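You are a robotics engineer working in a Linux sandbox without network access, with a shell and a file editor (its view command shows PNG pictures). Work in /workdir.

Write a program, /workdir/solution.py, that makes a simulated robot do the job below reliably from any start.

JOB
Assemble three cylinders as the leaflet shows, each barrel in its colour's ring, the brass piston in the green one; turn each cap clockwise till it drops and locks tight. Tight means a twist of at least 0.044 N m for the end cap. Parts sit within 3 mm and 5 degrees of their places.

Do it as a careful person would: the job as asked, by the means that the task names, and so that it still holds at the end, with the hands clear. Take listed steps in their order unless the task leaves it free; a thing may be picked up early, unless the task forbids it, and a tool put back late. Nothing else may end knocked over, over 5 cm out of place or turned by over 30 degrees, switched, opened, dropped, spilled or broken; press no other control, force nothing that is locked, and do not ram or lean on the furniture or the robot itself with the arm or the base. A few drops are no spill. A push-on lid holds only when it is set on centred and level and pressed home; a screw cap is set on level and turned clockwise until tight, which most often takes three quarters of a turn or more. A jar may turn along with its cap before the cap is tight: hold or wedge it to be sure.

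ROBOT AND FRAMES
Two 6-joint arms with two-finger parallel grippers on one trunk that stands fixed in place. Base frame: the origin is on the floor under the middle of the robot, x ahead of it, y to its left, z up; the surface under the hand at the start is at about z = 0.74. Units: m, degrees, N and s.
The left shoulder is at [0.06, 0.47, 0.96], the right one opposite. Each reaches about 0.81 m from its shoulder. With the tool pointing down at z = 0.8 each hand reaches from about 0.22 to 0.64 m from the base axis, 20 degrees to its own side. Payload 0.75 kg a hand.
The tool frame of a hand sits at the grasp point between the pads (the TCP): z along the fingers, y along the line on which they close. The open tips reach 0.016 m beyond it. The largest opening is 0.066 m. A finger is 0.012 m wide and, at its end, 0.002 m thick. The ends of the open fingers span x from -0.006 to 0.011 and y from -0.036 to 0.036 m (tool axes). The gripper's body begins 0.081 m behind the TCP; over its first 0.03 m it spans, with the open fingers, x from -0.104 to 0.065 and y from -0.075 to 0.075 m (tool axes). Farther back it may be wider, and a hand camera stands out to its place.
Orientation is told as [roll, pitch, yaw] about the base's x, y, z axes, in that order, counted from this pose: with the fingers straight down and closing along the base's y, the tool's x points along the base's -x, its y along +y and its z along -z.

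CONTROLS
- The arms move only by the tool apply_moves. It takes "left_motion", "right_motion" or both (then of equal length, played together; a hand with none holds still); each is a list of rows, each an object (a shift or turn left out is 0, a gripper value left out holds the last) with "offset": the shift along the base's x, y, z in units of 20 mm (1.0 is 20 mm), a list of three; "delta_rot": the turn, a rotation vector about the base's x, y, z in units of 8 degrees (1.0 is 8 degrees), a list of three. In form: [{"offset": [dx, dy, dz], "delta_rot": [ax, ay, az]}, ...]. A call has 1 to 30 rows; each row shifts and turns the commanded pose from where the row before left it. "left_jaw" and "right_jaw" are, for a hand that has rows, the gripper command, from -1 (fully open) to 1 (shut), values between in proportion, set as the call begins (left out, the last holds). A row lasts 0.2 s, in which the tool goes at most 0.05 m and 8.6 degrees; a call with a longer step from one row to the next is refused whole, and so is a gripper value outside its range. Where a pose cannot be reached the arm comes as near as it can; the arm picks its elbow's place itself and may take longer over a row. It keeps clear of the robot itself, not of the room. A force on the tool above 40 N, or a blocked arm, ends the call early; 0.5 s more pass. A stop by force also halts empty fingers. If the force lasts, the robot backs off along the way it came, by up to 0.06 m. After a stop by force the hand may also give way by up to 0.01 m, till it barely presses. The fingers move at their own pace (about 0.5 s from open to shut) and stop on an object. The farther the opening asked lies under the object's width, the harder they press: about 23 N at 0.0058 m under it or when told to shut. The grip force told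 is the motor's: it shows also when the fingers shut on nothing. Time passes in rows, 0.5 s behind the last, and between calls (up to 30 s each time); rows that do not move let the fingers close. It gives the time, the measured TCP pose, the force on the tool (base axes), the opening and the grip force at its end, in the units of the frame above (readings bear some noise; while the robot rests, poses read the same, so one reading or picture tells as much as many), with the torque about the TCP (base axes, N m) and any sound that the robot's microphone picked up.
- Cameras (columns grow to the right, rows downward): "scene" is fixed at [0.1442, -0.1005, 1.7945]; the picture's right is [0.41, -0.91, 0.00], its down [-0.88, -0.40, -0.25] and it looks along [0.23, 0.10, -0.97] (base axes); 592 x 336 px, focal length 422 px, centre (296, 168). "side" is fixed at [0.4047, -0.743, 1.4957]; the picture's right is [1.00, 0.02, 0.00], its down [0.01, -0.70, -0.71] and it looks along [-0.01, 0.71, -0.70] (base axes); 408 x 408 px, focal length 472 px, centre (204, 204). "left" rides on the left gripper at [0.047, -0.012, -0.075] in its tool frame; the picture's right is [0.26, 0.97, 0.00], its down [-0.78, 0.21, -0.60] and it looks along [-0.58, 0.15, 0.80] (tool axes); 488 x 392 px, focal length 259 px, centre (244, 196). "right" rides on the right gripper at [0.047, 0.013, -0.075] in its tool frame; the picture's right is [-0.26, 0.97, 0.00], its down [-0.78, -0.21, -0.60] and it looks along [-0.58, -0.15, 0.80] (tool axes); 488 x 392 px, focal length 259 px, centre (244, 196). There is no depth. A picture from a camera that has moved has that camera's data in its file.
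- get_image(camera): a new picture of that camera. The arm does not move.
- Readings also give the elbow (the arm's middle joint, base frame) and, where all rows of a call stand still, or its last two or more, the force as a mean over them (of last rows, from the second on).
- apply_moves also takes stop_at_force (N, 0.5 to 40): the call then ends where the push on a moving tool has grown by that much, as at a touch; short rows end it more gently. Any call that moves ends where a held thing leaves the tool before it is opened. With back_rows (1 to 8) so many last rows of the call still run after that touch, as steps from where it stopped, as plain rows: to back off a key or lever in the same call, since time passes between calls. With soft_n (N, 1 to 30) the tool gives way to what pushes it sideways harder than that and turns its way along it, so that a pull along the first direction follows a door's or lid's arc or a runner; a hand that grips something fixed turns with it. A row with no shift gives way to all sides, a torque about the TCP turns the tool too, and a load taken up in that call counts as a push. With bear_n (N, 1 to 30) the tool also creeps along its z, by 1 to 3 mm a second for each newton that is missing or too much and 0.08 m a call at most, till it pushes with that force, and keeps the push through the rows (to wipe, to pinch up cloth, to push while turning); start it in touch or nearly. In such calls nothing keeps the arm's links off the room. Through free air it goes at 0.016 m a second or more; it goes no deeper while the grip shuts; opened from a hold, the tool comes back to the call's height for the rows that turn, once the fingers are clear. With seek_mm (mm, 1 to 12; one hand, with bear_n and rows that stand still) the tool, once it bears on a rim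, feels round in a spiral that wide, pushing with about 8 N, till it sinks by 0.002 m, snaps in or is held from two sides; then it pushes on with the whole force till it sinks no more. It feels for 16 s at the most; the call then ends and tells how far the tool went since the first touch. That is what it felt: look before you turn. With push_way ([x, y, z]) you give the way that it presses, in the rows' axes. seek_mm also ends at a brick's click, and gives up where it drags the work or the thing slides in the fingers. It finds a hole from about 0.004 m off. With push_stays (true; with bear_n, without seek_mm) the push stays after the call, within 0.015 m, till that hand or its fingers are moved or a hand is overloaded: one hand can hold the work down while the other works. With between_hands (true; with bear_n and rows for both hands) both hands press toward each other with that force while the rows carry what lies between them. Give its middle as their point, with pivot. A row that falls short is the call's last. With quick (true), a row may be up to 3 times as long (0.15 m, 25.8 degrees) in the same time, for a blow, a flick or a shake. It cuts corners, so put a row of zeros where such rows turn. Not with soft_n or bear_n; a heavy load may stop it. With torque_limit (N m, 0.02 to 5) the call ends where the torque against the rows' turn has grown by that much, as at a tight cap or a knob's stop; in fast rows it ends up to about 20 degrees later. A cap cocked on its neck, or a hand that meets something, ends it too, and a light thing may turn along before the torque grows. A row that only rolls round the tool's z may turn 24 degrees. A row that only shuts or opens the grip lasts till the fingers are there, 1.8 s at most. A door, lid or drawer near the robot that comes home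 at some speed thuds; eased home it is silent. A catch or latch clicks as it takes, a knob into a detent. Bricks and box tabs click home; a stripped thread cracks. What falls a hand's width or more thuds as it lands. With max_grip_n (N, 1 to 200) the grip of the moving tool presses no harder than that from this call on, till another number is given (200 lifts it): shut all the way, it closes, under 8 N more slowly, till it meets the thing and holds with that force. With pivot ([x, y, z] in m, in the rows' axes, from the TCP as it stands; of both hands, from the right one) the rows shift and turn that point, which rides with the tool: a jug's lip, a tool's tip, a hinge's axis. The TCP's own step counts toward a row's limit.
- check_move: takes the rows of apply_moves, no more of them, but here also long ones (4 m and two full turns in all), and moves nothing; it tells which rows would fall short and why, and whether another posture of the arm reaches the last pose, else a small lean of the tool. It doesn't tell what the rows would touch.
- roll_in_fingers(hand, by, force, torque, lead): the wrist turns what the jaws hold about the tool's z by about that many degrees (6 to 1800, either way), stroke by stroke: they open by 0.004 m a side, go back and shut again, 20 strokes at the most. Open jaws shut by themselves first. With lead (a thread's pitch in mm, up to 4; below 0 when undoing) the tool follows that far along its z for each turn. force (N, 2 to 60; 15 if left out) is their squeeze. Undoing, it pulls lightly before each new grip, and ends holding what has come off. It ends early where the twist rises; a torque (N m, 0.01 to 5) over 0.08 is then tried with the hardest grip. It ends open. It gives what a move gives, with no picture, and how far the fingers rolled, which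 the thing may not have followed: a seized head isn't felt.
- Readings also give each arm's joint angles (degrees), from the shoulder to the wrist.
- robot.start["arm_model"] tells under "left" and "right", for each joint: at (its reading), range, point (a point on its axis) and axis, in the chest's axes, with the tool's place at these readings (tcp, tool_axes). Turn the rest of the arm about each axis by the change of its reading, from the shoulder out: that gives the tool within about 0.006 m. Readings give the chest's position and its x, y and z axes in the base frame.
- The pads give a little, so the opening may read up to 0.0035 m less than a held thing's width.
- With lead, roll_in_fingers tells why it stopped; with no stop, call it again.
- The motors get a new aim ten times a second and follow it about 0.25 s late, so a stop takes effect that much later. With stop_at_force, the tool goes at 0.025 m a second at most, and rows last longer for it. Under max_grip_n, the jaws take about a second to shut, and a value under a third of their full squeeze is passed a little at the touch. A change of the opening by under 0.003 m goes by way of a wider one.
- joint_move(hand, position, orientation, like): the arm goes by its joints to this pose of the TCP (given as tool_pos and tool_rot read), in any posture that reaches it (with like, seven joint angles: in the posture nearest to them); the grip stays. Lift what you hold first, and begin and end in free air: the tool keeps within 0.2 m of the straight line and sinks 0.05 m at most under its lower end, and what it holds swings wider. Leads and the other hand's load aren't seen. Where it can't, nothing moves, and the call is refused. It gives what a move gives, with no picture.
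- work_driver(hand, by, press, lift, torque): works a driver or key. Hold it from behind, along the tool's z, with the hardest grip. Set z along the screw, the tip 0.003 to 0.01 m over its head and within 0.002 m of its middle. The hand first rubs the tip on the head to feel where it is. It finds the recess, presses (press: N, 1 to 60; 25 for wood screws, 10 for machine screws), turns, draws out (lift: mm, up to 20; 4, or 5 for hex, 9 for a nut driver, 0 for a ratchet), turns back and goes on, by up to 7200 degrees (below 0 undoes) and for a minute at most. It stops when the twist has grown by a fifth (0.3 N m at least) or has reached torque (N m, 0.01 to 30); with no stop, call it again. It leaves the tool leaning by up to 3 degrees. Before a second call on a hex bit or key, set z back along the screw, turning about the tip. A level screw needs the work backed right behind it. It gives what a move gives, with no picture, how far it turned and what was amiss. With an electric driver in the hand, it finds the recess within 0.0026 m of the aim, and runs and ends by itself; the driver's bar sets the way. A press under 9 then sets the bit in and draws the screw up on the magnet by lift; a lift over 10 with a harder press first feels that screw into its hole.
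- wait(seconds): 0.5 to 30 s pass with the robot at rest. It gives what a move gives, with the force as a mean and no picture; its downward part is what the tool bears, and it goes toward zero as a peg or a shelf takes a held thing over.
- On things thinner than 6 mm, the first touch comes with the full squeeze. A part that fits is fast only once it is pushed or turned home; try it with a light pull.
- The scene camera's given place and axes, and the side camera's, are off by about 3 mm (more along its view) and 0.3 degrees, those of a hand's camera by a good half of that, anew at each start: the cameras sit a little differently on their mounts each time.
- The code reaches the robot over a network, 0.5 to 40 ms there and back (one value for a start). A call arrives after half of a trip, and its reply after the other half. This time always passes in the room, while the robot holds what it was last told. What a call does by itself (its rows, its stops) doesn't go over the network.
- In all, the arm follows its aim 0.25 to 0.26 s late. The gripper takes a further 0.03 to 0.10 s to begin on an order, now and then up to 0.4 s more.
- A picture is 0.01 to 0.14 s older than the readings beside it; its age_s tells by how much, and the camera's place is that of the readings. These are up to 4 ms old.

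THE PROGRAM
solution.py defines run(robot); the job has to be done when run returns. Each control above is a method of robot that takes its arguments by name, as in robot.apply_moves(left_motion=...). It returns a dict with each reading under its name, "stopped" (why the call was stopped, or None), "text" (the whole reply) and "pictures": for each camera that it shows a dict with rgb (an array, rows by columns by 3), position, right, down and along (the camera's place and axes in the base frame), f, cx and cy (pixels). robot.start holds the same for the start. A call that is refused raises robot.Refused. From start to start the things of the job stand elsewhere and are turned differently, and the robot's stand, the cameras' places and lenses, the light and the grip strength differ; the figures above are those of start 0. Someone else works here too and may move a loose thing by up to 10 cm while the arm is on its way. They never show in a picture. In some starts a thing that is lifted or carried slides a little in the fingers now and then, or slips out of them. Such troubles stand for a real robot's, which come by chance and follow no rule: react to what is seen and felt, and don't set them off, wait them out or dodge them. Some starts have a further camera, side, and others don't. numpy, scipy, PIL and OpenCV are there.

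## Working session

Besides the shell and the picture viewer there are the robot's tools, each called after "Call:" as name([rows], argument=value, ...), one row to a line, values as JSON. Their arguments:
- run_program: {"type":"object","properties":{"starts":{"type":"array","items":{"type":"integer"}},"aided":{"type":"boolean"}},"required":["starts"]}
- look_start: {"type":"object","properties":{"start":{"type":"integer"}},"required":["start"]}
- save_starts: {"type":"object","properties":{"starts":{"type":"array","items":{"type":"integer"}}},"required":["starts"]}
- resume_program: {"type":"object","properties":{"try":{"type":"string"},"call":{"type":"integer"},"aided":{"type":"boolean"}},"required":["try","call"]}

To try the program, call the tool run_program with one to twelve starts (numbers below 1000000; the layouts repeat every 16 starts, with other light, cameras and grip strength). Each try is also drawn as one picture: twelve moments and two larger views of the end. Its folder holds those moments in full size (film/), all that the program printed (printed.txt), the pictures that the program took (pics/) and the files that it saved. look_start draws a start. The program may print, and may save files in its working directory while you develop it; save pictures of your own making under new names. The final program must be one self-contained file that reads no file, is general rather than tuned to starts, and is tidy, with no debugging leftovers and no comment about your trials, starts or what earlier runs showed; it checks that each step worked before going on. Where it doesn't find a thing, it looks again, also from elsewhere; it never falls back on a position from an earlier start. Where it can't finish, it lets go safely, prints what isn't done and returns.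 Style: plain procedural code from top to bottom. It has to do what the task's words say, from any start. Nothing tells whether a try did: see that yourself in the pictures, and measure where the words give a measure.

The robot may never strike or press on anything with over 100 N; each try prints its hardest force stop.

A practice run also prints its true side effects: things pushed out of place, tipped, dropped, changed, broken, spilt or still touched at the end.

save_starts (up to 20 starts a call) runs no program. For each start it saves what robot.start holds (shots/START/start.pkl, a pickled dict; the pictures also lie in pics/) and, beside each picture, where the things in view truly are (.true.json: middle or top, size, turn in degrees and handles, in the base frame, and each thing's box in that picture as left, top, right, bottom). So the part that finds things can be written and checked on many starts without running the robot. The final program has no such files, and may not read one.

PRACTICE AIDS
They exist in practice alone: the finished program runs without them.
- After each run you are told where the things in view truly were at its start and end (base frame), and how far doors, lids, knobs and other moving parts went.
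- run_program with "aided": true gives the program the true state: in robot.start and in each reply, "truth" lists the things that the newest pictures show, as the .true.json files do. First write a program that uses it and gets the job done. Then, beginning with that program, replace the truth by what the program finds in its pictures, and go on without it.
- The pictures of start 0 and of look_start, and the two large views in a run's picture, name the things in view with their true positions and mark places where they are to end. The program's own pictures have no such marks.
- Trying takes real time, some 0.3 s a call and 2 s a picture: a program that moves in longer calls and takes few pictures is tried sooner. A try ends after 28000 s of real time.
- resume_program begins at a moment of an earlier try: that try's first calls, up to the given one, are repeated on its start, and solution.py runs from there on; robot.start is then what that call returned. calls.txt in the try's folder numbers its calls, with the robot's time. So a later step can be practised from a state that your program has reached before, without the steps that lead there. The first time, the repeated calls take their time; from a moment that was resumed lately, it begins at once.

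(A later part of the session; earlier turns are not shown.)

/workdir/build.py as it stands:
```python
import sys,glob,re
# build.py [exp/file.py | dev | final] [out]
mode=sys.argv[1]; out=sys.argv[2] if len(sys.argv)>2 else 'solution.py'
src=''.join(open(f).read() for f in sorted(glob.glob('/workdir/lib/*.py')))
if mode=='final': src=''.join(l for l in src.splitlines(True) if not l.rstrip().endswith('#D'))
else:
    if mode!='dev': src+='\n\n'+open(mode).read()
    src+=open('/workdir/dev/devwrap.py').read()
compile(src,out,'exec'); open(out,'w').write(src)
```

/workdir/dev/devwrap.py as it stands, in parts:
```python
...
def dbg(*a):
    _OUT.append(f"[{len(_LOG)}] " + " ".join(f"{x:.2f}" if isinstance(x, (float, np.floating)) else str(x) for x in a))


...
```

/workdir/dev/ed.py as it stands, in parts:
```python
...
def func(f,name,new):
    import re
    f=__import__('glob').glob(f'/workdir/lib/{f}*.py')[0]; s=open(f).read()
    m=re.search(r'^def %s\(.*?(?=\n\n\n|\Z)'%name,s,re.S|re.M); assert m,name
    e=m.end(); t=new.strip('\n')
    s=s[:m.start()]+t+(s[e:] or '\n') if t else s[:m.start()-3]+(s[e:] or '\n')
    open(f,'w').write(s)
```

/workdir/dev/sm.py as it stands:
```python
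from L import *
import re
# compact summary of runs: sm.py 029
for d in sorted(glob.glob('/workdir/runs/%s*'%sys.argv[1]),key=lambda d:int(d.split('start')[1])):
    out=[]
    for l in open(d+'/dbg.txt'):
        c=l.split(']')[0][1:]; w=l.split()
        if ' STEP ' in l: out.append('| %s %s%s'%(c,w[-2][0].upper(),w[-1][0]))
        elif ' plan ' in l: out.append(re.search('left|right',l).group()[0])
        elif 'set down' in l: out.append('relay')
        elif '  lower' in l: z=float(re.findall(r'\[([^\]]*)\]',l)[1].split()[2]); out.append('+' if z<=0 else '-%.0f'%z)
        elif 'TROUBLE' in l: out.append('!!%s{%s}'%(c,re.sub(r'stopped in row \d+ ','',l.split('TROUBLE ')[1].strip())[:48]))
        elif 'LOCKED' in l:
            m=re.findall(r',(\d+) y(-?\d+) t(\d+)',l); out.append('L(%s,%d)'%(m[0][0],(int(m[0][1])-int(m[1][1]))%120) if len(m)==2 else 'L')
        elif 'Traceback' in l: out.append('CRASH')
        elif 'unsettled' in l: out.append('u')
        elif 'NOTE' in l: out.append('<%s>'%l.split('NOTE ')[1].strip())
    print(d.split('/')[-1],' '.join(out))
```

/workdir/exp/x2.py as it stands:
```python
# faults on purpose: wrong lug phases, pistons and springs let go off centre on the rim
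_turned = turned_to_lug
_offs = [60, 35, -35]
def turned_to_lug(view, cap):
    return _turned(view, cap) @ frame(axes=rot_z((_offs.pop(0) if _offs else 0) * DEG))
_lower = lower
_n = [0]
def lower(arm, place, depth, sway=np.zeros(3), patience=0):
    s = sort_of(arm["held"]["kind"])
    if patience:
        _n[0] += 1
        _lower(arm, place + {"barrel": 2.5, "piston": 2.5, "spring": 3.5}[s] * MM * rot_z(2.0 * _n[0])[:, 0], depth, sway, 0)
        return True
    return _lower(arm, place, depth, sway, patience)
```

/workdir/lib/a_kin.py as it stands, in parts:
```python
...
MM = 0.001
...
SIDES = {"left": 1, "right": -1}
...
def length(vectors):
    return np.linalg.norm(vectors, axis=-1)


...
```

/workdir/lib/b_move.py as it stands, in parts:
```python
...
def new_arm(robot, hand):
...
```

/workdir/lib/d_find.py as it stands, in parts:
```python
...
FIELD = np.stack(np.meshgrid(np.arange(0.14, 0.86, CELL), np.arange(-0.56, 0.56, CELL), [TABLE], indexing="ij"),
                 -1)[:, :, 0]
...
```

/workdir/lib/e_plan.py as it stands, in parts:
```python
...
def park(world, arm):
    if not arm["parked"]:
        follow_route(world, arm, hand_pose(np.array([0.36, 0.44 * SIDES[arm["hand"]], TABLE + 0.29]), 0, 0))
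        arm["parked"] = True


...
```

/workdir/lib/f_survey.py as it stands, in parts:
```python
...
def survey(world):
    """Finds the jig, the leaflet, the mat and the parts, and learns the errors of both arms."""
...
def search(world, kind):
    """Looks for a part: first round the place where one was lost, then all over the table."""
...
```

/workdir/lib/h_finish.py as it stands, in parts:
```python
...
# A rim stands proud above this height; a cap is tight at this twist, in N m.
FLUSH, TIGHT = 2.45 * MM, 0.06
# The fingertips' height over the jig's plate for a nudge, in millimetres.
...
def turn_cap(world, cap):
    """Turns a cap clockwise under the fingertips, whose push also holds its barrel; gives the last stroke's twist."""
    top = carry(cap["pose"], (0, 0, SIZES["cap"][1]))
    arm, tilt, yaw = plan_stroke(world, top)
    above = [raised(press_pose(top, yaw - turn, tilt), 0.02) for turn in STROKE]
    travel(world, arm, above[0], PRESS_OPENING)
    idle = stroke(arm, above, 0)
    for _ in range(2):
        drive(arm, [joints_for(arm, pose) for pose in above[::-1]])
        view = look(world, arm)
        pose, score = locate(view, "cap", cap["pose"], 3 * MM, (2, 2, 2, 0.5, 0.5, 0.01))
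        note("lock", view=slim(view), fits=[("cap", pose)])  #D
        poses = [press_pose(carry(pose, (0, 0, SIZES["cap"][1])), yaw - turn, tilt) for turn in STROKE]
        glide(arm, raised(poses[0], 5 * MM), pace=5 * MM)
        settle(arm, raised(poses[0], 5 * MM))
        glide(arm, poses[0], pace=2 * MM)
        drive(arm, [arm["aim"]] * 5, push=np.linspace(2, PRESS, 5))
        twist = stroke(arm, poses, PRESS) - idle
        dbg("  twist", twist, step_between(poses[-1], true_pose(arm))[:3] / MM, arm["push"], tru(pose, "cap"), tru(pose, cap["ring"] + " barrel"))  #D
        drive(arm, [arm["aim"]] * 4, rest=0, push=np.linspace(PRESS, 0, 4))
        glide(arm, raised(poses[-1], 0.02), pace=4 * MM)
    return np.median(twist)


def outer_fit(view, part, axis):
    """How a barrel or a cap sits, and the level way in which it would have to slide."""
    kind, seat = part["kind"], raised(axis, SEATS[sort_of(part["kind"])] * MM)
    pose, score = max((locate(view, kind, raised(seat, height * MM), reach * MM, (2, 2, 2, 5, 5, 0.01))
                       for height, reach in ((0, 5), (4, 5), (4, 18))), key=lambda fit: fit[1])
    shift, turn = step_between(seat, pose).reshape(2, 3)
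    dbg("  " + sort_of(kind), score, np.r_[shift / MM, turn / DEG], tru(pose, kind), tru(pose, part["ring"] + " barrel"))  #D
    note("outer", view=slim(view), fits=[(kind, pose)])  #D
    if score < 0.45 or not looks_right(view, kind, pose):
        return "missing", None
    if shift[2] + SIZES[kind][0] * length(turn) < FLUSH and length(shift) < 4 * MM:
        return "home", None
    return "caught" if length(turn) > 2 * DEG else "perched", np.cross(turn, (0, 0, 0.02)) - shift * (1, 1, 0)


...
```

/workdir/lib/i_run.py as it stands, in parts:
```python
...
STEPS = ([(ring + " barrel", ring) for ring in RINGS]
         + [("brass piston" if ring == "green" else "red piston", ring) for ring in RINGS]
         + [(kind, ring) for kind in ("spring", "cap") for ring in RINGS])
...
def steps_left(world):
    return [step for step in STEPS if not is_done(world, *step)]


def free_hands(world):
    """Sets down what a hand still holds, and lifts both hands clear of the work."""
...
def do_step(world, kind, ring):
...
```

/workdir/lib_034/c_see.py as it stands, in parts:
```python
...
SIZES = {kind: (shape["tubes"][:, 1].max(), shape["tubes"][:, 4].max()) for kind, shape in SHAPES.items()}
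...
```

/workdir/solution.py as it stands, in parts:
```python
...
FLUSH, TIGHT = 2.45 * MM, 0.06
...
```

```bash
cd /workdir && cat dev/t38.py; grep -h "\]   cap " runs/03[345]*/dbg.txt | sed -E 's/  */ /g; s/([0-9]\.[0-9])[0-9]([] ])/\1\2/g; s/\[ /[/g' | awk '{print}' | head -150
```

```text
from L import *
import re
R={}
for d in sorted(sum([glob.glob('/workdir/runs/%s*'%a) for a in sys.argv[1:]],[])):
    for l in open(d+'/dbg.txt'):
        m=re.match(r'\[(\d+)\]   cap ([\d.]+) \[([^\]]*)\] T<cap (-?\d+),(-?\d+),(\d+) y(-?\d+) t(\d+)> T<barrel (-?\d+),(-?\d+),(\d+) y(-?\d+)',l)
        if m:
            o=np.array(m.group(3).split(),float); g=[int(x) for x in m.groups()[3:]]
            R.setdefault((g[2],min(g[4]//2*2,6)),[]).append('%.0f:%.1f/%.1f/%.1f'%(float(m.group(2))*100,o[2],length(o[3:5]),length(o[:2])))
for k in sorted(R): print(k,*sorted(R[k],key=lambda s:float(s.split(':')[1].split('/')[0])))
[494] cap 0.8 [-2.0 0.8 2.0 3.4 1.2 0. ] T<cap 469,50,782 y44 t4> T<barrel 470,50,766 y118 t0>
[543] cap 0.8 [-0.7 0.5 -0.5 -0.2 0.7 -0. ] T<cap 470,50,779 y-112 t0> T<barrel 470,50,766 y6 t0>
[593] cap 0.7 [-0.1 0.1 -0.2 -0.4 -0.5 -0. ] T<cap 470,-31,779 y101 t0> T<barrel 470,-31,766 y-179 t0>
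[643] cap 0.7 [0.0 0.4 -0.4 0.0 -0.0 0. ] T<cap 471,-30,779 y-42 t0> T<barrel 471,-30,766 y83 t0>
[680] cap 0.8 [-0.3 -2.1 2.1 -4.0 -2.4 0. ] T<cap 471,-112,782 y-140 t5> T<barrel 470,-110,766 y52 t0>
[726] cap 0.7 [-0.0 0.5 -0.6 -0.6 0.2 -0. ] T<cap 470,-110,779 y96 t0> T<barrel 470,-110,766 y-8 t0>
[484] cap 0.8 [-0.1 0.1 -0.1 -0.4 -0.5 0. ] T<cap 520,149,779 y-49 t0> T<barrel 520,149,766 y29 t0>
[530] cap 0.8 [-0.6 0.5 -0.1 0.6 -1.2 0. ] T<cap 520,150,779 y131 t0> T<barrel 520,150,766 y-107 t0>
[576] cap 0.8 [-2.1 0.1 2.2 -2.0 3.8 -0. ] T<cap 519,70,782 y63 t4> T<barrel 520,71,766 y136 t0>
[586] cap 0.8 [-1.0 0.2 0.4 0.1 0.5 0. ] T<cap 520,70,779 y65 t0> T<barrel 520,70,766 y138 t0>
[634] cap 0.8 [-0.8 0.4 0.5 0.8 0.8 0. ] T<cap 520,70,779 y-94 t0> T<barrel 520,70,766 y24 t0>
[688] cap 0.7 [-0.9 -0.1 2.1 -1.5 4.2 -0. ] T<cap 519,-11,782 y143 t5> T<barrel 520,-10,766 y-25 t0>
[734] cap 0.8 [0.5 0.4 -1.2 0.2 -0.2 0. ] T<cap 520,-10,779 y-14 t0> T<barrel 520,-10,766 y-124 t0>
[461] cap 0.8 [-0.8 0.0 0.1 -0.0 0.0 -0. ] T<cap 420,0,779 y172 t0> T<barrel 420,0,766 y126 t0>
[515] cap 0.9 [-1.8 0.5 -0.1 -0.5 0.3 -0. ] T<cap 420,0,779 y-7 t0> T<barrel 420,0,766 y-8 t0>
[549] cap 0.7 [-0.4 0.2 0.6 0.7 0.9 0. ] T<cap 420,-80,779 y-15 t0> T<barrel 420,-80,766 y60 t0>
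[594] cap 0.8 [-0.0 -0.3 0.3 -1.2 -0.7 -0. ] T<cap 419,-80,779 y166 t0> T<barrel 419,-80,766 y-74 t0>
[634] cap 0.7 [-2.1 -1.9 2.5 -0.5 4.4 -0. ] T<cap 418,-162,782 y-54 t5> T<barrel 420,-160,766 y141 t0>
[643] cap 0.7 [0.0 -0.3 0.0 -0.0 0.0 -0. ] T<cap 420,-160,779 y-58 t0> T<barrel 420,-160,766 y140 t0>
[688] cap 0.7 [0.0 0.2 0.1 -1.1 0.2 -0. ] T<cap 420,-160,779 y122 t0> T<barrel 420,-160,766 y6 t0>
[482] cap 0.6 [0.2 -0.2 1.8 -3.2 0.5 -0. ] T<cap 469,100,782 y80 t4> T<barrel 470,100,766 y151 t0>
[527] cap 0.7 [-0.1 -0.1 -0.2 0.1 1.0 -0. ] T<cap 470,100,779 y-98 t0> T<barrel 470,100,766 y20 t0>
[571] cap 0.8 [-1.3 0.2 0.9 0.6 0.9 -0. ] T<cap 470,20,779 y-88 t0> T<barrel 470,20,766 y-11 t0>
[622] cap 0.7 [-0.5 0.1 0.1 0.1 0.8 0. ] T<cap 470,20,779 y122 t0> T<barrel 470,20,766 y-116 t0>
[664] cap 0.8 [-0.0 -0.5 0.6 -0.9 -0.2 -0. ] T<cap 469,-60,779 y-94 t0> T<barrel 469,-60,766 y89 t0>
[710] cap 0.7 [0.3 -0.0 -0.8 0.2 -0.2 0. ] T<cap 470,-60,779 y87 t0> T<barrel 470,-60,766 y-45 t0>
[409] cap 0.7 [-3.4 -1.0 2.4 -2.8 5.4 -0. ] T<cap 366,-52,783 y124 t7> T<barrel 370,-50,766 y80 t0>
[424] cap 0.7 [-0.2 0.0 0.1 0.8 -0.1 0. ] T<cap 370,-50,779 y124 t0> T<barrel 370,-50,766 y79 t0>
[468] cap 0.8 [0.2 0.0 1.0 2.3 -1.1 0. ] T<cap 370,-50,779 y-56 t0> T<barrel 370,-50,766 y-56 t0>
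[499] cap 0.7 [-0.1 -0.9 3.0 -3.0 1.0 -0. ] T<cap 370,-131,782 y-23 t4> T<barrel 370,-130,766 y55 t0>
[512] cap 0.7 [0.0 -0.8 2.7 -4.2 0.1 0. ] T<cap 370,-130,782 y-23 t4> T<barrel 370,-130,766 y54 t0>
[529] cap 0.7 [0.5 -0.4 0.9 -0.2 -1.7 -0. ] T<cap 369,-130,779 y-22 t0> T<barrel 369,-130,766 y54 t0>
[574] cap 0.7 [0. -0.2 -0.2 -0.3 -0.8 0. ] T<cap 370,-130,779 y158 t0> T<barrel 370,-130,766 y-81 t0>
[611] cap 0.8 [0.0 -0.0 -0.3 -0.5 -0.0 -0. ] T<cap 369,-210,779 y-25 t0> T<barrel 369,-210,766 y49 t0>
[659] cap 0.8 [0.5 0.0 0.1 0.6 -1.0 -0. ] T<cap 370,-210,779 y156 t0> T<barrel 370,-210,766 y-85 t0>
[496] cap 0.8 [-0.7 0.6 -0.7 0.2 -0.5 -0. ] T<cap 470,50,779 y88 t0> T<barrel 470,50,766 y42 t0>
[547] cap 0.8 [-0.7 0. -0.7 -0.1 0.3 -0. ] T<cap 470,50,779 y-75 t0> T<barrel 470,50,766 y-76 t0>
[595] cap 0.8 [-0.6 -0.5 0.5 -0.0 1.2 0. ] T<cap 470,-30,779 y119 t0> T<barrel 470,-30,766 y-166 t0>
[644] cap 0.7 [-0.3 0.0 -0.0 0.1 0.1 0. ] T<cap 470,-30,779 y-51 t0> T<barrel 470,-30,766 y70 t0>
[678] cap 0.7 [-0.4 -0.5 1.6 -4.0 0.4 -0. ] T<cap 470,-110,782 y-58 t4> T<barrel 470,-110,766 y137 t0>
[724] cap 0.8 [-1.0 -0.1 -0.3 0.0 -0.3 0. ] T<cap 470,-110,779 y122 t0> T<barrel 470,-110,766 y3 t0>
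[496] cap 0.8 [-2.0 1.0 0.3 0.3 0.7 -0. ] T<cap 470,50,779 y21 t0> T<barrel 470,50,766 y-154 t0>
[540] cap 0.8 [-1.0 0.7 -0.9 0.2 0.4 -0. ] T<cap 470,50,779 y-158 t0> T<barrel 470,50,766 y72 t0>
[586] cap 0.8 [-0.4 -0.5 0.4 0.1 1.1 0. ] T<cap 470,-30,779 y119 t0> T<barrel 470,-30,766 y-44 t0>
[635] cap 0.8 [-2.9 0.6 0.3 -0.2 0.5 -0. ] T<cap 469,-30,779 y-42 t0> T<barrel 469,-30,766 y-160 t0>
[674] cap 0.7 [-1.0 -1.7 2.7 -2.7 2.4 -0. ] T<cap 469,-111,782 y-114 t5> T<barrel 470,-110,766 y-37 t0>
[687] cap 0.8 [-0.3 0.4 0.0 -0.1 -0.6 0. ] T<cap 470,-110,780 y-113 t0> T<barrel 470,-110,766 y-36 t0>
[735] cap 0.8 [-0.1 -0.1 -0.1 0.1 -0.1 0. ] T<cap 470,-110,779 y66 t0> T<barrel 470,-110,766 y-171 t0>
[458] cap 0.7 [-1.2 1.3 -0.1 0.1 -0.7 -0. ] T<cap 470,0,779 y109 t0> T<barrel 470,0,766 y-171 t0>
[505] cap 0.8 [-0.9 0.7 -0.1 0.6 1.2 -0. ] T<cap 470,0,779 y-45 t0> T<barrel 470,0,766 y79 t0>
[541] cap 0.7 [-0.3 -0.2 0.4 -0.4 -0.5 -0. ] T<cap 470,-80,779 y-73 t0> T<barrel 470,-80,766 y125 t0>
[589] cap 0.8 [0.0 0.1 0.2 -0.6 -0.4 -0. ] T<cap 470,-80,779 y107 t0> T<barrel 470,-80,766 y-10 t0>
[627] cap 0.8 [-0.0 0.1 0.1 0.1 0.0 -0. ] T<cap 470,-160,779 y-27 t0> T<barrel 470,-160,766 y46 t0>
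[678] cap 0.8 [-0.4 -0.5 -0.3 -0.1 0.3 0. ] T<cap 469,-160,779 y153 t0> T<barrel 469,-160,766 y-89 t0>
[480] cap 0.8 [0.0 0.0 -0.5 0.7 -0.2 0. ] T<cap 420,50,779 y-102 t0> T<barrel 420,50,766 y-157 t0>
[525] cap 0.8 [0.8 0.3 0.8 0.9 -2.9 0. ] T<cap 420,50,779 y77 t0> T<barrel 420,50,766 y83 t0>
[573] cap 0.7 [-0.3 -0.1 0.7 -0.3 0.4 -0. ] T<cap 420,-30,779 y113 t0> T<barrel 420,-30,766 y-56 t0>
[621] cap 0.7 [-0.6 0.0 0.5 -0.1 1.1 -0. ] T<cap 420,-31,779 y-67 t0> T<barrel 420,-31,766 y169 t0>
[652] cap 0.7 [-0.9 0.8 2. 3.2 2.4 0. ] T<cap 419,-109,782 y22 t4> T<barrel 420,-110,766 y97 t0>
[699] cap 0.3 [0.6 -3.9 -0.7 1.3 0.6 -0. ] T<cap 417,-100,783 y-155 t0> T<barrel 420,-110,766 y26 t0>
[425] cap 0.8 [0.0 0.2 -0.1 -0.1 0.2 -0. ] T<cap 420,100,779 y-39 t0> T<barrel 420,100,766 y34 t0>
[471] cap 0.8 [0.1 -0.0 -0.0 -0.4 0.6 -0. ] T<cap 420,100,779 y141 t0> T<barrel 420,100,766 y-100 t0>
[515] cap 0.8 [-0.1 -0.2 0.1 -0.1 0.3 0. ] T<cap 420,20,779 y114 t0> T<barrel 420,20,766 y-48 t0>
[561] cap 0.8 [0.0 -0.1 -0.6 -0.2 0.2 -0. ] T<cap 420,20,779 y-66 t0> T<barrel 420,20,766 y177 t0>
[605] cap 0.8 [-0.1 0.3 -0.0 0.0 0.4 -0. ] T<cap 419,-60,779 y-54 t0> T<barrel 419,-60,766 y15 t0>
[654] cap 0.8 [0. 0.3 -0.5 -0.1 0.1 0. ] T<cap 420,-60,779 y128 t0> T<barrel 420,-60,766 y-118 t0>
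[444] cap 0.8 [-2.0 0.4 -0.0 0.1 0.4 0. ] T<cap 470,0,779 y153 t0> T<barrel 470,0,766 y-8 t0>
[491] cap 0.8 [-0.0 0.1 -0.5 0.0 -0.1 0. ] T<cap 470,0,779 y2 t0> T<barrel 470,0,766 y-114 t0>
[531] cap 0.8 [-0.2 0.5 0.7 0.4 0.5 0. ] T<cap 470,-80,779 y-154 t0> T<barrel 470,-80,766 y158 t0>
[582] cap 0.7 [-0.1 0.2 -0.0 -0.1 -0.1 -0. ] T<cap 470,-79,779 y26 t0> T<barrel 470,-79,766 y24 t0>
[626] cap 0.7 [-0.0 0.0 0.6 0.1 0.1 -0. ] T<cap 470,-160,779 y32 t0> T<barrel 470,-160,766 y-139 t0>
[671] cap 0.8 [-0.1 0.3 0.0 -0.1 -0.4 -0. ] T<cap 470,-160,779 y-147 t0> T<barrel 470,-160,766 y87 t0>
[450] cap 0.7 [0.4 0.2 3.2 -1.7 -1.3 -0. ] T<cap 471,100,782 y-112 t4> T<barrel 470,100,766 y89 t0>
[462] cap 0.9 [-0.0 -0.5 1.0 -1.2 0.0 0. ] T<cap 469,100,779 y-113 t0> T<barrel 469,100,766 y88 t0>
[510] cap 0.8 [-0.0 0.1 0.6 0.8 -1.0 0. ] T<cap 470,100,779 y67 t0> T<barrel 470,100,766 y-46 t0>
[566] cap 0.8 [-1.6 0.1 0.4 0.3 0.4 0. ] T<cap 470,20,779 y61 t0> T<barrel 470,20,766 y131 t0>
[618] cap 0.8 [-1.0 0.4 0.2 0.3 0.4 -0. ] T<cap 470,20,779 y-97 t0> T<barrel 470,20,766 y18 t0>
[665] cap 0.7 [1. -0.3 0.3 -0.9 0.3 -0. ] T<cap 470,-60,779 y-146 t0> T<barrel 470,-60,766 y47 t0>
[717] cap 0.8 [0.1 0.0 -0.3 0.0 1.0 -0. ] T<cap 470,-60,779 y45 t0> T<barrel 470,-60,766 y-78 t0>
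[459] cap 0.9 [-0.1 -0.0 -0.1 0.6 0.3 0. ] T<cap 420,100,779 y-1 t0> T<barrel 420,100,766 y-51 t0>
[504] cap 0.9 [0.5 0.2 -0.3 -0.0 0.1 0. ] T<cap 420,100,779 y178 t0> T<barrel 420,100,766 y174 t0>
[549] cap 0.7 [-2.5 -1.1 2.8 -3.5 2.5 0. ] T<cap 419,19,782 y69 t4> T<barrel 420,20,766 y-97 t0>
[562] cap 0.8 [-0. -0.5 0. -0.2 0.6 0. ] T<cap 420,19,779 y68 t0> T<barrel 420,19,766 y-97 t0>
[619] cap 0.7 [-0.2 -0.2 -0.3 -0.5 1.2 0. ] T<cap 420,20,779 y-112 t0> T<barrel 420,20,766 y128 t0>
[654] cap 0.7 [0.2 -0.7 2.5 -3.5 -0.4 0. ] T<cap 420,-61,782 y-41 t4> T<barrel 420,-60,766 y-84 t0>
[673] cap 0.7 [0.1 0.2 0.5 -0.0 -1.2 -0. ] T<cap 420,-60,779 y-41 t0> T<barrel 420,-60,766 y-83 t0>
[724] cap 0.8 [0.4 -0.2 -0.1 -1.0 -0.1 0. ] T<cap 420,-61,779 y138 t0> T<barrel 420,-61,766 y141 t0>
[454] cap 0.6 [0.2 -0.0 0.9 0.1 1.1 -0. ] T<cap 470,0,779 y119 t0> T<barrel 470,0,766 y-167 t0>
[500] cap 0.9 [-1.1 0.8 -0.6 -0.0 0.0 0. ] T<cap 470,0,779 y-17 t0> T<barrel 470,0,766 y103 t0>
[551] cap 0.7 [0.2 0.1 0.1 1.0 0.4 0. ] T<cap 470,-80,779 y83 t0> T<barrel 470,-80,766 y160 t0>
[595] cap 0.7 [-0.3 0.2 0. 1.0 1.3 0. ] T<cap 470,-80,779 y-96 t0> T<barrel 470,-80,766 y25 t0>
[632] cap 0.7 [1.2 1.3 2.1 2.8 -2.6 0. ] T<cap 471,-159,782 y-46 t4> T<barrel 470,-160,766 y-91 t0>
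[681] cap 0.7 [1.3 2.3 3.8 6.8 0.8 -0. ] T<cap 469,-157,782 y149 t6> T<barrel 469,-160,766 y-135 t0>
[691] cap 0.8 [0.0 0.1 -0.0 -0.1 -0.0 0. ] T<cap 470,-160,780 y150 t0> T<barrel 470,-160,766 y-135 t0>
[581] cap 0.7 [0.4 0.1 2.7 -0.2 -0.2 -0. ] T<cap 520,0,783 y116 t0> T<barrel 520,0,766 y-105 t0>
[599] cap 0.7 [0.7 0. 2.2 0.0 -0.4 -0. ] T<cap 520,-1,783 y85 t0> T<barrel 520,-1,766 y-111 t0>
[651] cap 0.8 [-0.3 0.3 -0.3 0. 0.4 0. ] T<cap 520,0,779 y0 t0> T<barrel 520,0,766 y-138 t0>
[697] cap 0.7 [-0.0 0.0 3.0 -0.0 -0.4 -0. ] T<cap 521,-80,783 y106 t0> T<barrel 520,-80,766 y-144 t0>
[713] cap 0.7 [-0.2 0.0 3.4 0.3 0.2 0. ] T<cap 521,-79,783 y76 t0> T<barrel 520,-80,766 y-145 t0>
[729] cap 0.7 [-0.3 -0.6 3.0 -4.9 -4.1 -0. ] T<cap 521,-81,783 y44 t6> T<barrel 519,-80,766 y-151 t0>
[751] cap 0.7 [-0.6 0.6 2.5 0.7 -1.0 -0. ] T<cap 520,-78,783 y16 t0> T<barrel 520,-80,766 y180 t0>
[771] cap 0.7 [-1.1 -0.8 -0.2 -0.1 -0.4 -0. ] T<cap 520,-81,779 y-14 t0> T<barrel 520,-81,766 y179 t0>
[816] cap 0.7 [-0.6 0.0 -0.6 -0.4 -0.3 -0. ] T<cap 520,-80,779 y-149 t0> T<barrel 520,-80,766 y89 t0>
[844] cap 0.7 [-0.9 -0.7 2.6 -2.3 4.7 0. ] T<cap 519,-161,782 y-51 t5> T<barrel 520,-160,766 y-130 t0>
[863] cap 0.7 [-0.6 -1.1 1.8 -3.4 3.9 -0. ] T<cap 518,-161,782 y-46 t6> T<barrel 521,-160,766 y-128 t0>
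[883] cap 0.7 [-1.2 0.1 2.5 -1.2 3.6 -0. ] T<cap 519,-160,782 y-48 t5> T<barrel 520,-160,766 y-129 t0>
[899] cap 0.6 [-0.1 0.4 2.1 1.4 3.5 -0. ] T<cap 519,-159,782 y-75 t4> T<barrel 520,-160,766 y-141 t0>
[913] cap 0.7 [-1.0 1.3 1.9 2.5 3.5 -0. ] T<cap 519,-159,782 y-75 t4> T<barrel 520,-160,766 y-142 t0>
[926] cap 0.6 [0.0 1.0 1.1 3.2 2.5 -0. ] T<cap 519,-159,782 y-79 t4> T<barrel 521,-160,766 y-141 t0>
[938] cap 0.7 [0.1 0.1 -0.5 0.9 -0.6 0. ] T<cap 520,-160,779 y-107 t0> T<barrel 520,-160,766 y-168 t0>
[989] cap 0.7 [0.3 0.7 -1.2 -0.6 0.2 0. ] T<cap 520,-160,779 y78 t0> T<barrel 520,-160,766 y62 t0>
[464] cap 0.7 [2.6 0.3 2.1 -0.1 -0.1 -0. ] T<cap 422,51,783 y86 t0> T<barrel 420,49,766 y-21 t0>
[517] cap 0.8 [0.9 -0.0 0.4 1.1 -2.0 0. ] T<cap 420,50,779 y-83 t0> T<barrel 420,50,766 y-88 t0>
[560] cap 0.8 [0.5 0.6 3.6 -0.3 -0.0 -0. ] T<cap 420,-29,783 y69 t0> T<barrel 420,-30,766 y-60 t0>
[586] cap 0.8 [0.7 -0.6 3.1 0.0 -0.2 -0. ] T<cap 421,-31,783 y39 t0> T<barrel 420,-30,766 y-91 t0>
[599] cap 0.7 [0.3 0.6 3.5 -0.2 0.3 0. ] T<cap 420,-30,783 y10 t0> T<barrel 420,-30,766 y-105 t0>
[623] cap 0.7 [-0.1 1.0 3.4 -0.1 0.6 -0. ] T<cap 420,-30,783 y-17 t0> T<barrel 420,-30,766 y-131 t0>
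[647] cap 0.7 [1.4 1.4 3.1 4.6 -1.7 0. ] T<cap 421,-29,782 y-46 t5> T<barrel 420,-30,766 y-133 t0>
[660] cap 0.8 [0.7 1.7 2.8 5.1 -0.8 -0. ] T<cap 420,-29,782 y-48 t5> T<barrel 420,-30,766 y-134 t0>
[677] cap 0.8 [0.6 0.7 3.1 3.5 -2.5 -0. ] T<cap 420,-29,782 y-80 t5> T<barrel 420,-30,766 y-162 t0>
[692] cap 0.8 [1.7 0.2 3.3 3.5 -2.4 -0. ] T<cap 421,-29,782 y-79 t5> T<barrel 421,-30,766 y-163 t0>
[711] cap 0.7 [0.5 1.1 2.6 5.3 -2.7 0. ] T<cap 420,-30,782 y-79 t5> T<barrel 420,-30,766 y-162 t0>
[732] cap 0.8 [1.6 1.0 3.0 2.3 -3.8 -0. ] T<cap 422,-30,782 y-105 t5> T<barrel 421,-30,766 y171 t0>
[751] cap 0.7 [0.8 0.1 3.4 1.8 -3.6 -0. ] T<cap 421,-30,782 y-105 t5> T<barrel 420,-30,766 y171 t0>
[766] cap 0.7 [0.8 0.4 3.3 2.7 -3.4 0. ] T<cap 421,-30,782 y-105 t5> T<barrel 420,-30,766 y172 t0>
[783] cap 0.7 [1.2 -0.1 3.3 -0.1 -4.6 -0. ] T<cap 421,-30,782 y-135 t5> T<barrel 419,-30,766 y151 t0>
[795] cap 0.8 [1.0 -0.1 3.6 -0.3 -4.5 -0. ] T<cap 421,-30,782 y-135 t6> T<barrel 419,-30,766 y150 t0>
[812] cap 0.8 [2.9 -0.1 3.5 0.1 -5.0 -0. ] T<cap 423,-30,783 y-135 t6> T<barrel 420,-30,766 y149 t0>
[828] cap 0.8 [1.6 -0.2 3.2 -3.3 -3.9 -0. ] T<cap 422,-30,782 y-166 t5> T<barrel 420,-30,766 y116 t0>
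[842] cap 0.8 [2.4 0.0 3.8 -0.8 -0.0 -0. ] T<cap 422,-29,783 y-166 t1> T<barrel 419,-30,766 y115 t0>
[866] cap 0.8 [-0.2 -1.1 2.8 -4.5 0.9 0. ] T<cap 420,-31,782 y162 t4> T<barrel 420,-30,766 y116 t0>
[889] cap 0.7 [-0.0 -0.3 0.6 -0.4 0.2 -0. ] T<cap 419,-30,779 y131 t0> T<barrel 419,-30,766 y117 t0>
[934] cap 0.8 [0.0 -0.1 -0.1 -0.3 0.2 0. ] T<cap 420,-30,779 y-48 t0> T<barrel 420,-30,766 y-33 t0>
[966] cap 0.8 [0.9 0.7 3.1 4.4 -2.5 0. ] T<cap 421,-110,782 y-62 t5> T<barrel 420,-111,766 y97 t0>
[979] cap 0.8 [-0.1 1.3 3.3 5.6 -1.7 0. ] T<cap 421,-109,782 y-61 t5> T<barrel 420,-110,766 y95 t0>
[994] cap 0.7 [0.5 1.1 2.8 4.6 -4.1 -0. ] T<cap 421,-110,782 y-63 t5> T<barrel 420,-111,766 y95 t0>
[1011] cap 0.7 [-0.5 0.6 2.3 3.8 -2.8 -0. ] T<cap 420,-110,782 y-95 t5> T<barrel 420,-111,766 y80 t0>
[1022] cap 0.7 [-0.1 -0.1 0.0 -0. -0.2 -0. ] T<cap 419,-110,779 y-96 t0> T<barrel 419,-110,766 y81 t0>
[1071] cap 0.7 [0.0 -0.0 -0.7 -0.2 0.0 -0. ] T<cap 419,-110,779 y89 t0> T<barrel 419,-110,766 y-49 t0>
[445] cap 0.8 [4.6 3.9 3.1 2.6 -3.3 -0. ] T<cap 475,53,783 y89 t4> T<barrel 470,50,766 y-130 t0>
[464] cap 0.8 [3.5 3.9 3.0 2.8 -3.3 -0. ] T<cap 474,53,782 y78 t4> T<barrel 470,50,766 y-130 t0>
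[475] cap 0.8 [2.7 2.2 2.8 2.9 -3.8 0. ] T<cap 473,52,782 y79 t5> T<barrel 470,49,766 y-130 t0>
[490] cap 0.7 [0.5 -1.5 3.1 -5.2 -1.7 0. ] T<cap 471,48,782 y47 t6> T<barrel 469,50,766 y-148 t0>
[502] cap 0.8 [1.6 -1.2 2.6 -4.4 -4.6 -0. ] T<cap 471,49,783 y48 t6> T<barrel 470,50,766 y-148 t0>
[525] cap 0.5 [-4.0 3.9 -0.7 -5.8 -8. 0. ] T<cap 527,22,748 y125 t18> T<barrel 470,50,766 y-138 t0>
[549] cap 0.4 [-3.8 -0.7 -0.6 0.1 -3.9 -0. ] T<cap 527,22,748 y125 t18> T<barrel 470,50,766 y-138 t0>
[594] cap 0.7 [-0.2 1.7 3.2 0.6 0.4 -0. ] T<cap 471,51,782 y124 t1> T<barrel 470,50,766 y-139 t0>
[618] cap 0.8 [-0.5 0.6 -0.0 0.0 0.1 -0. ] T<cap 469,50,780 y105 t0> T<barrel 469,50,766 y-159 t0>
[672] cap 0.8 [-0.3 0.0 -0.6 -0.3 0.3 -0. ] T<cap 470,50,779 y-73 t0> T<barrel 470,50,766 y69 t0>
[708] cap 0.8 [-2.5 -1.7 3.8 -0.1 0.3 -0. ] T<cap 469,-31,783 y14 t0> T<barrel 470,-30,766 y52 t0>
```

```bash
cd /workdir && python3 - <<'EOF'
import glob,re,numpy as np
np.set_printoptions(precision=2,suppress=True,linewidth=200)
A=[];B=[]
for d in sorted(glob.glob('runs/03[345]*')):
    T=[np.array(re.search(r'twist \[([^\]]*)\]',l).group(1).split(),float) for l in open(d+'/dbg.txt') if '  twist' in l]
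    for a,b in zip(T[::2],T[1::2]): A.append((np.median(a[:4]),np.median(a[-4:]),np.median(b),np.median(b[-4:])))
    for l in open(d+'/dbg.txt'):
        m=re.match(r'\[(\d+)\]   barrel ([\d.]+) \[([^\]]*)\] T<barrel (-?\d+),(-?\d+),(\d+) y(-?\d+) t(\d+)',l)
        if m:
            o=np.array(m.group(3).split(),float); B.append((int(m.group(6)),round(o[2]+0.7*20*np.radians(np.hypot(o[3],o[4])),1),float(m.group(2))))
A=np.array(A); 
for i in range(4): print(np.sort(A[:,i]))
print(sorted(B)[-25:]); print(sorted(b[2] for b in B)[:10])
EOF
```

```text
[-0.02 -0.02 -0.01 -0.01 -0.01 -0.    0.    0.01  0.01  0.01  0.01  0.02  0.02  0.02  0.02  0.02  0.03  0.03  0.03  0.03  0.03  0.03  0.03  0.03  0.03  0.04  0.04  0.04  0.04  0.04  0.04  0.04  0.04
  0.04  0.04  0.05  0.05  0.05  0.05  0.05  0.06  0.06  0.06  0.06  0.07  0.07  0.07  0.07  0.09  0.1   0.1   0.14  0.2 ]
[0.06 0.07 0.07 0.08 0.08 0.08 0.08 0.09 0.09 0.09 0.09 0.1  0.1  0.1  0.1  0.1  0.11 0.11 0.11 0.11 0.11 0.11 0.12 0.12 0.12 0.12 0.12 0.12 0.12 0.13 0.13 0.13 0.13 0.14 0.14 0.14 0.14 0.14 0.14
 0.14 0.15 0.15 0.15 0.15 0.15 0.16 0.16 0.17 0.17 0.18 0.18 0.19 0.2 ]
[0.07 0.07 0.08 0.09 0.09 0.09 0.1  0.1  0.11 0.11 0.11 0.11 0.11 0.11 0.11 0.12 0.12 0.12 0.12 0.12 0.12 0.12 0.12 0.13 0.13 0.13 0.13 0.13 0.13 0.13 0.13 0.14 0.14 0.14 0.14 0.14 0.15 0.15 0.15
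 0.15 0.15 0.15 0.15 0.15 0.15 0.15 0.16 0.17 0.18 0.19 0.24 0.24 0.26]
[0.07 0.08 0.08 0.08 0.08 0.08 0.09 0.09 0.1  0.1  0.1  0.1  0.11 0.11 0.11 0.12 0.12 0.12 0.12 0.12 0.12 0.12 0.12 0.12 0.13 0.13 0.13 0.13 0.13 0.14 0.14 0.14 0.14 0.14 0.14 0.15 0.15 0.15 0.15
 0.15 0.15 0.16 0.16 0.16 0.16 0.17 0.17 0.17 0.18 0.18 0.21 0.23 0.24]
[(766, np.float64(-0.7), 0.92), (766, np.float64(-0.4), 0.9), (766, np.float64(0.2), 0.92), (766, np.float64(0.2), 0.99), (766, np.float64(0.3), 0.93), (766, np.float64(0.3), 0.95), (766, np.float64(0.3), 0.97), (766, np.float64(0.3), 0.98), (766, np.float64(0.4), 0.9), (766, np.float64(0.5), 0.85), (766, np.float64(0.9), 0.97), (766, np.float64(1.0), 0.91)]
[0.85, 0.9, 0.9, 0.91, 0.92, 0.92, 0.93, 0.95, 0.97, 0.97]
```

```bash
cd /workdir && dev/e <<'EOF'
sub('h','FLUSH, TIGHT = 2.45 * MM, 0.06','FLUSH, TIGHT = 1.9 * MM, 0.06')
sub('h','shift[2] + SIZES[kind][0] * length(turn) < FLUSH','shift[2] + 0.7 * SIZES[kind][0] * length(turn) < FLUSH')
sub('h','    return np.median(twist)\n','    return min(np.median(twist), np.median(twist[-4:]))\n')
func('i','run','''def withdraw(world):
    """Leaves both hands empty and clear of the work."""
    for _ in range(3):
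        try:
            free_hands(world)
            for arm in world["arms"]:
                park(world, arm)
            return
        except (RuntimeError, world["robot"].Refused) as trouble:
            print("Hindered in withdrawing:", trouble)


def run(robot):
    world = {"robot": robot, "arms": [new_arm(robot, hand) for hand in SIDES], "jig": None, "leaflet": None,
             "mat": np.zeros(FIELD.shape[:2]), "stand": [], "loose": [], "fitted": [], "misses": [],
             "vain searches": 0}
    try:
        survey(world)
        world["lost at"] = world["jig"][:3, 3]
        for kind, ring in STEPS:
            do_step(world, kind, ring)
    except (RuntimeError, robot.Refused) as trouble:
        print("Stopped:", trouble)
    withdraw(world)
    for kind, ring in steps_left(world):
        print(f"Not done: the {kind} for the {ring} ring")
''')
EOF
python3 build.py exp/x2.py && tail -5 lib/i_run.py
```

```text
    except (RuntimeError, robot.Refused) as trouble:
        print("Stopped:", trouble)
    withdraw(world)
    for kind, ring in steps_left(world):
        print(f"Not done: the {kind} for the {ring} ring")
```

Call:
run_program(starts=[1,4,12,13], aided=true)

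```text
start 1: the program ran to its end; ended at 1485 s after 1028 calls; force stops 0; side effects: none; picture: runs/036_start1/film.png
truly, at the start (base frame, m): wide-bore barrel middle [0.451, -0.089, 0.752], turned -165.0 degrees; large piston middle [0.382, -0.148, 0.751], turned 88.0 degrees; coil spring middle [0.585, 0.034, 0.748], turned -6.0 degrees; narrow-bore barrel middle [0.381, 0.039, 0.752], turned -120.0 degrees; small piston middle [0.734, -0.235, 0.751], turned 76.0 degrees; coil spring middle [0.5, -0.217, 0.75], turned -150.0 degrees; wide-bore barrel middle [0.42, 0.206, 0.752], turned 21.0 degrees; large piston middle [0.439, 0.032, 0.751], turned 10.0 degrees; coil spring middle [0.363, -0.276, 0.748], turned -123.0 degrees; end cap middle [0.433, -0.232, 0.764], turned -91.0 degrees; end cap middle [0.432, -0.29, 0.764], turned -56.0 degrees; end cap middle [0.431, -0.348, 0.764], turned -21.0 degrees; cap stand middle [0.432, -0.29, 0.752], turned -91.0 degrees; small parts tray middle [0.57, -0.325, 0.744], turned -90.0 degrees; black plug middle [0.555, -0.551, 0.746], turned -90.0 degrees; black lead middle [0.428, -0.575, 0.743]
truly, at the end (base frame, m): wide-bore barrel middle [0.52, 0.0, 0.766], turned -169.0 degrees; large piston middle [0.52, -0.16, 0.767], turned -108.0 degrees; coil spring middle [0.522, -0.001, 0.769], turned -75.0 degrees; narrow-bore barrel middle [0.519, -0.08, 0.766], turned 120.0 degrees; small piston middle [0.52, -0.079, 0.767], turned -57.0 degrees; coil spring middle [0.52, -0.08, 0.769], turned 90.0 degrees; wide-bore barrel middle [0.52, -0.16, 0.766], turned 111.0 degrees; large piston middle [0.521, 0.0, 0.767], turned -58.0 degrees; coil spring middle [0.522, -0.161, 0.769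], turned 11.0 degrees; end cap middle [0.52, -0.16, 0.779], turned -10.0 degrees; end cap middle [0.52, 0.0, 0.779], turned -36.0 degrees; end cap middle [0.519, -0.08, 0.779], turned 5.0 degrees; red tape gun middle [0.509, 0.419, 0.769], turned 10.0 degrees; black lead middle [0.428, -0.575, 0.743]; cap stand middle [0.432, -0.29, 0.752], turned -91.0 degrees; black plug middle [0.555, -0.551, 0.746], turned -90.0 degrees
truly, parts that move: brown carton right bottom flap turns from 90 (shut) to 0 (open) degrees: -0 at the start, -0 to -0 on the way, -0 at the end; brown carton back bottom flap turns from 90 (shut) to 0 (open) degrees: 0 at the start, 0 to 0 on the way, 0 at the end; brown carton right wall turns from 90 (shut) to 0 (open) degrees: 2 at the start, 2 to 2 on the way, 2 at the end
calls 1028 real 788 cpu 83

start 4: the program ran to its end; ended at 1249 s after 885 calls; force stops 0; side effects: none; picture: runs/036_start4/film.png
truly, at the start (base frame, m): wide-bore barrel middle [0.533, -0.058, 0.752], turned 108.0 degrees; large piston middle [0.415, 0.05, 0.751], turned 60.0 degrees; coil spring middle [0.514, -0.135, 0.748], turned -40.0 degrees; narrow-bore barrel middle [0.38, 0.294, 0.752], turned -123.0 degrees; small piston middle [0.336, -0.002, 0.751], turned 100.0 degrees; coil spring middle [0.594, -0.172, 0.75], turned 30.0 degrees; wide-bore barrel middle [0.387, 0.206, 0.752], turned -31.0 degrees; large piston middle [0.419, -0.099, 0.751], turned 39.0 degrees; coil spring middle [0.293, -0.125, 0.748], turned -6.0 degrees; end cap middle [0.389, -0.167, 0.764], turned -76.0 degrees; end cap middle [0.403, -0.223, 0.764], turned -41.0 degrees; end cap middle [0.417, -0.279, 0.764], turned -6.0 degrees; cap stand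 middle [0.403, -0.223, 0.752], turned -76.0 degrees; small parts tray middle [0.528, -0.239, 0.744], turned -95.0 degrees; black lead middle [0.378, -0.475, 0.743]; black plug middle [0.505, -0.451, 0.746], turned -90.0 degrees
truly, at the end (base frame, m): wide-bore barrel middle [0.47, 0.101, 0.766], turned 25.0 degrees; large piston middle [0.47, 0.1, 0.767], turned -47.0 degrees; coil spring middle [0.471, 0.02, 0.769], turned -177.0 degrees; narrow-bore barrel middle [0.47, 0.02, 0.766], turned -130.0 degrees; small piston middle [0.471, 0.02, 0.767], turned -1.0 degrees; coil spring middle [0.471, -0.061, 0.769], turned -98.0 degrees; wide-bore barrel middle [0.47, -0.06, 0.766], turned -44.0 degrees; large piston middle [0.47, -0.061, 0.767], turned -84.0 degrees; coil spring middle [0.47, 0.101, 0.769], turned -125.0 degrees; end cap middle [0.47, 0.02, 0.779], turned 2.0 degrees; end cap middle [0.47, -0.06, 0.779], turned -166.0 degrees; end cap middle [0.47, 0.101, 0.779], turned -80.0 degrees; black lead middle [0.378, -0.475, 0.743]; red tape gun middle [0.459, 0.519, 0.769], turned 10.0 degrees; black plug middle [0.505, -0.451, 0.746], turned -90.0 degrees; black plug middle [0.505, -0.499, 0.746], turned -90.0 degrees
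calls 885 real 679 cpu 61

start 12: the program ran to its end; ended at 1248 s after 933 calls; force stops 0; side effects: none; picture: runs/036_start12/film.png
truly, at the start (base frame, m): wide-bore barrel middle [0.269, 0.268, 0.752], turned 118.0 degrees; large piston middle [0.25, -0.283, 0.751], turned -1.0 degrees; coil spring middle [0.326, -0.095, 0.748], turned -52.0 degrees; narrow-bore barrel middle [0.285, 0.101, 0.752], turned 163.0 degrees; small piston middle [0.544, -0.081, 0.751], turned -173.0 degrees; wide-bore barrel middle [0.512, -0.026, 0.752], turned 76.0 degrees; large piston middle [0.498, -0.14, 0.751], turned -143.0 degrees; coil spring middle [0.319, -0.138, 0.748], turned -176.0 degrees; end cap middle [0.334, -0.205, 0.764], turned -84.0 degrees; end cap middle [0.34, -0.262, 0.764], turned -49.0 degrees; end cap middle [0.346, -0.32, 0.764], turned -14.0 degrees; cap stand middle [0.34, -0.262, 0.752], turned -84.0 degrees; small parts tray middle [0.47, -0.275, 0.744], turned -90.0 degrees; red tape gun middle [0.409, 0.469, 0.769], turned 10.0 degrees
truly, at the end (base frame, m): wide-bore barrel middle [0.42, 0.05, 0.766], turned 68.0 degrees; large piston middle [0.42, 0.05, 0.767], turned 113.0 degrees; coil spring middle [0.421, -0.031, 0.769], turned -176.0 degrees; narrow-bore barrel middle [0.42, -0.031, 0.766], turned 170.0 degrees; small piston middle [0.42, -0.031, 0.767], turned 98.0 degrees; wide-bore barrel middle [0.42, -0.11, 0.766], turned -46.0 degrees; large piston middle [0.42, -0.109, 0.767], turned 91.0 degrees; coil spring middle [0.419, 0.05, 0.769], turned -62.0 degrees; end cap middle [0.42, -0.11, 0.779], turned 70.0 degrees; end cap middle [0.42, -0.031, 0.779], turned -59.0 degrees; end cap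 middle [0.42, 0.05, 0.779], turned 82.0 degrees; red tape gun middle [0.409, 0.469, 0.769], turned 10.0 degrees; black plug middle [0.455, -0.501, 0.746], turned -90.0 degrees; black lead middle [0.328, -0.525, 0.743]; black plug middle [0.455, -0.549, 0.746], turned -90.0 degrees; cap stand middle [0.34, -0.262, 0.752], turned -84.0 degrees
truly, parts that move: brown carton back wall turns from 90 (shut) to 0 (open) degrees: 178 at the start, 178 to 178 on the way, 178 at the end; brown carton back bottom flap turns from 90 (shut) to 0 (open) degrees: 0 at the start, 0 to 0 on the way, 0 at the end; brown carton right wall turns from 90 (shut) to 0 (open) degrees: 2 at the start, 2 to 2 on the way, 2 at the end; brown carton right bottom flap turns from 90 (shut) to 0 (open) degrees: -0 at the start, -0 to -0 on the way, -0 at the end
calls 933 real 676 cpu 62

start 13: the program ran to its end; ended at 1315 s after 934 calls; force stops 0; side effects: none; picture: runs/036_start13/film.png
truly, at the start (base frame, m): wide-bore barrel middle [0.36, 0.049, 0.752], turned 174.0 degrees; large piston middle [0.419, -0.09, 0.751], turned -153.0 degrees; coil spring middle [0.334, -0.228, 0.748], turned 120.0 degrees; narrow-bore barrel middle [0.556, 0.323, 0.752], turned 10.0 degrees; small piston middle [0.573, -0.01, 0.751], turned 113.0 degrees; coil spring middle [0.698, -0.237, 0.748], turned 75.0 degrees; wide-bore barrel middle [0.332, -0.114, 0.752], turned -168.0 degrees; large piston middle [0.545, -0.055, 0.751], turned 132.0 degrees; coil spring middle [0.607, -0.07, 0.748], turned -156.0 degrees; end cap middle [0.4, -0.221, 0.764], turned -93.0 degrees; end cap middle [0.398, -0.279, 0.764], turned -58.0 degrees; end cap middle [0.395, -0.337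, 0.764], turned -23.0 degrees; cap stand middle [0.398, -0.279, 0.752], turned -93.0 degrees; small parts tray middle [0.52, -0.275, 0.744], turned -90.0 degrees
truly, at the end (base frame, m): wide-bore barrel middle [0.47, 0.05, 0.766], turned 103.0 degrees; large piston middle [0.47, -0.11, 0.767], turned 76.0 degrees; coil spring middle [0.47, 0.049, 0.769], turned 146.0 degrees; narrow-bore barrel middle [0.47, -0.03, 0.766], turned -48.0 degrees; small piston middle [0.47, -0.029, 0.767], turned -16.0 degrees; wide-bore barrel middle [0.47, -0.111, 0.766], turned 123.0 degrees; large piston middle [0.469, 0.05, 0.767], turned -6.0 degrees; coil spring middle [0.47, -0.108, 0.769], turned 99.0 degrees; end cap middle [0.47, -0.111, 0.779], turned 123.0 degrees; end cap middle [0.47, -0.03, 0.779], turned -36.0 degrees; end cap middle [0.47, 0.05, 0.779], turned 1.0 degrees; red tape gun middle [0.459, 0.469, 0.769], turned 10.0 degrees; black lead middle [0.378, -0.525, 0.743]; black plug middle [0.505, -0.501, 0.746], turned -90.0 degrees; cap stand middle [0.397, -0.279, 0.752], turned -92.0 degrees; black plug middle [0.505, -0.549, 0.746], turned -90.0 degrees
truly, parts that move: brown carton back bottom flap turns from 90 (shut) to 0 (open) degrees: 0 at the start, 0 to 0 on the way, 0 at the end; brown carton right bottom flap turns from 90 (shut) to 0 (open) degrees: -0 at the start, -0 to -0 on the way, -0 at the end; brown carton back wall turns from 90 (shut) to 0 (open) degrees: 178 at the start, 178 to 178 on the way, 178 at the end
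calls 934 real 701 cpu 63
```

```bash
cd /workdir/dev && python3 sm.py 036 | sed -E 's/\| [0-9]+ [BPS][ygw] [lr] \+ //g'; cp -r ../lib ../lib_036
```

```text
036_start1 | 41 By r -3 | 79 Bg r -4 | 120 Bw l relay -8 | 148 Bw r -5 | 181 Py l -8 | 217 Pg r relay -7 | 310 Pw r -7 | 342 Sy l u -7 | 384 Sg r !!388{the spring is not where it was} | 391 Sg r -1 | 423 Sw !!448{no spring is to be seen} | 451 Sw r -6 | 495 Cy r -2 <n39> <n38> <n39> <again> l -1 <n39> L(779,13) | 684 Cg r -2 u <n39> <again> r -2 <n39> <again> r -1 L(779,5) | 879 Cw r -2 <n39> <again> r u -2 <n39> L(779,119)
036_start4 | 40 By r -4 | 81 Bg l -5 | 113 Bw l -5 | 154 Py l -8 | 185 Pg l -9 | 257 Sy l -7 | 294 Sg r -6 u <n15> | 351 Sw r -6 <n39> | 396 Cy r -2 <n39> <n39> u <n39> <again> l -3 L(779,15) | 557 Cg r -3 u <n39> <again> l -2 <n39> <again> l -2 L(779,12) | 754 Cw r -2 <n39> <n39> <again> r -1 L(779,118)
036_start12 | 40 By l -5 | 69 Bg l -5 | 105 Bw r -5 | 140 Py r -9 | 175 Pg r u -6 | 221 Pw r -9 <n6> | 269 Sy r -8 u <n0> | 332 Sg l -7 u <n0> | 386 Sw r -7 | 421 Cy r -2 <n39> <again> l -2 <n39> L(779,14) | 573 Cg r -3 <n39> <again> r -2 <n39> <again> r -1 L(779,11) | 766 Cw r -2 <n39> <again> r u -3 u <n39> L(779,116)
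036_start13 | 41 By l -5 | 77 Bg l -5 | 111 Bw r -4 | 276 Sy r -8 <n0> | 323 Sg r -7 <n0> | 373 Sw r u -7 <n0> | 426 Cy r -2 <n39> <again> l -2 <n39> L(779,18) | 560 Cg r -2 <n39> <again> r -2 u <n39> <n39> <n40> <again> r -1 L(779,12) | 776 Cw r -2 <n38> <n40> <n40> <again> r -1 L(779,0)
```

```bash
cd /workdir && python3 build.py dev
```

```text
(no output)
```

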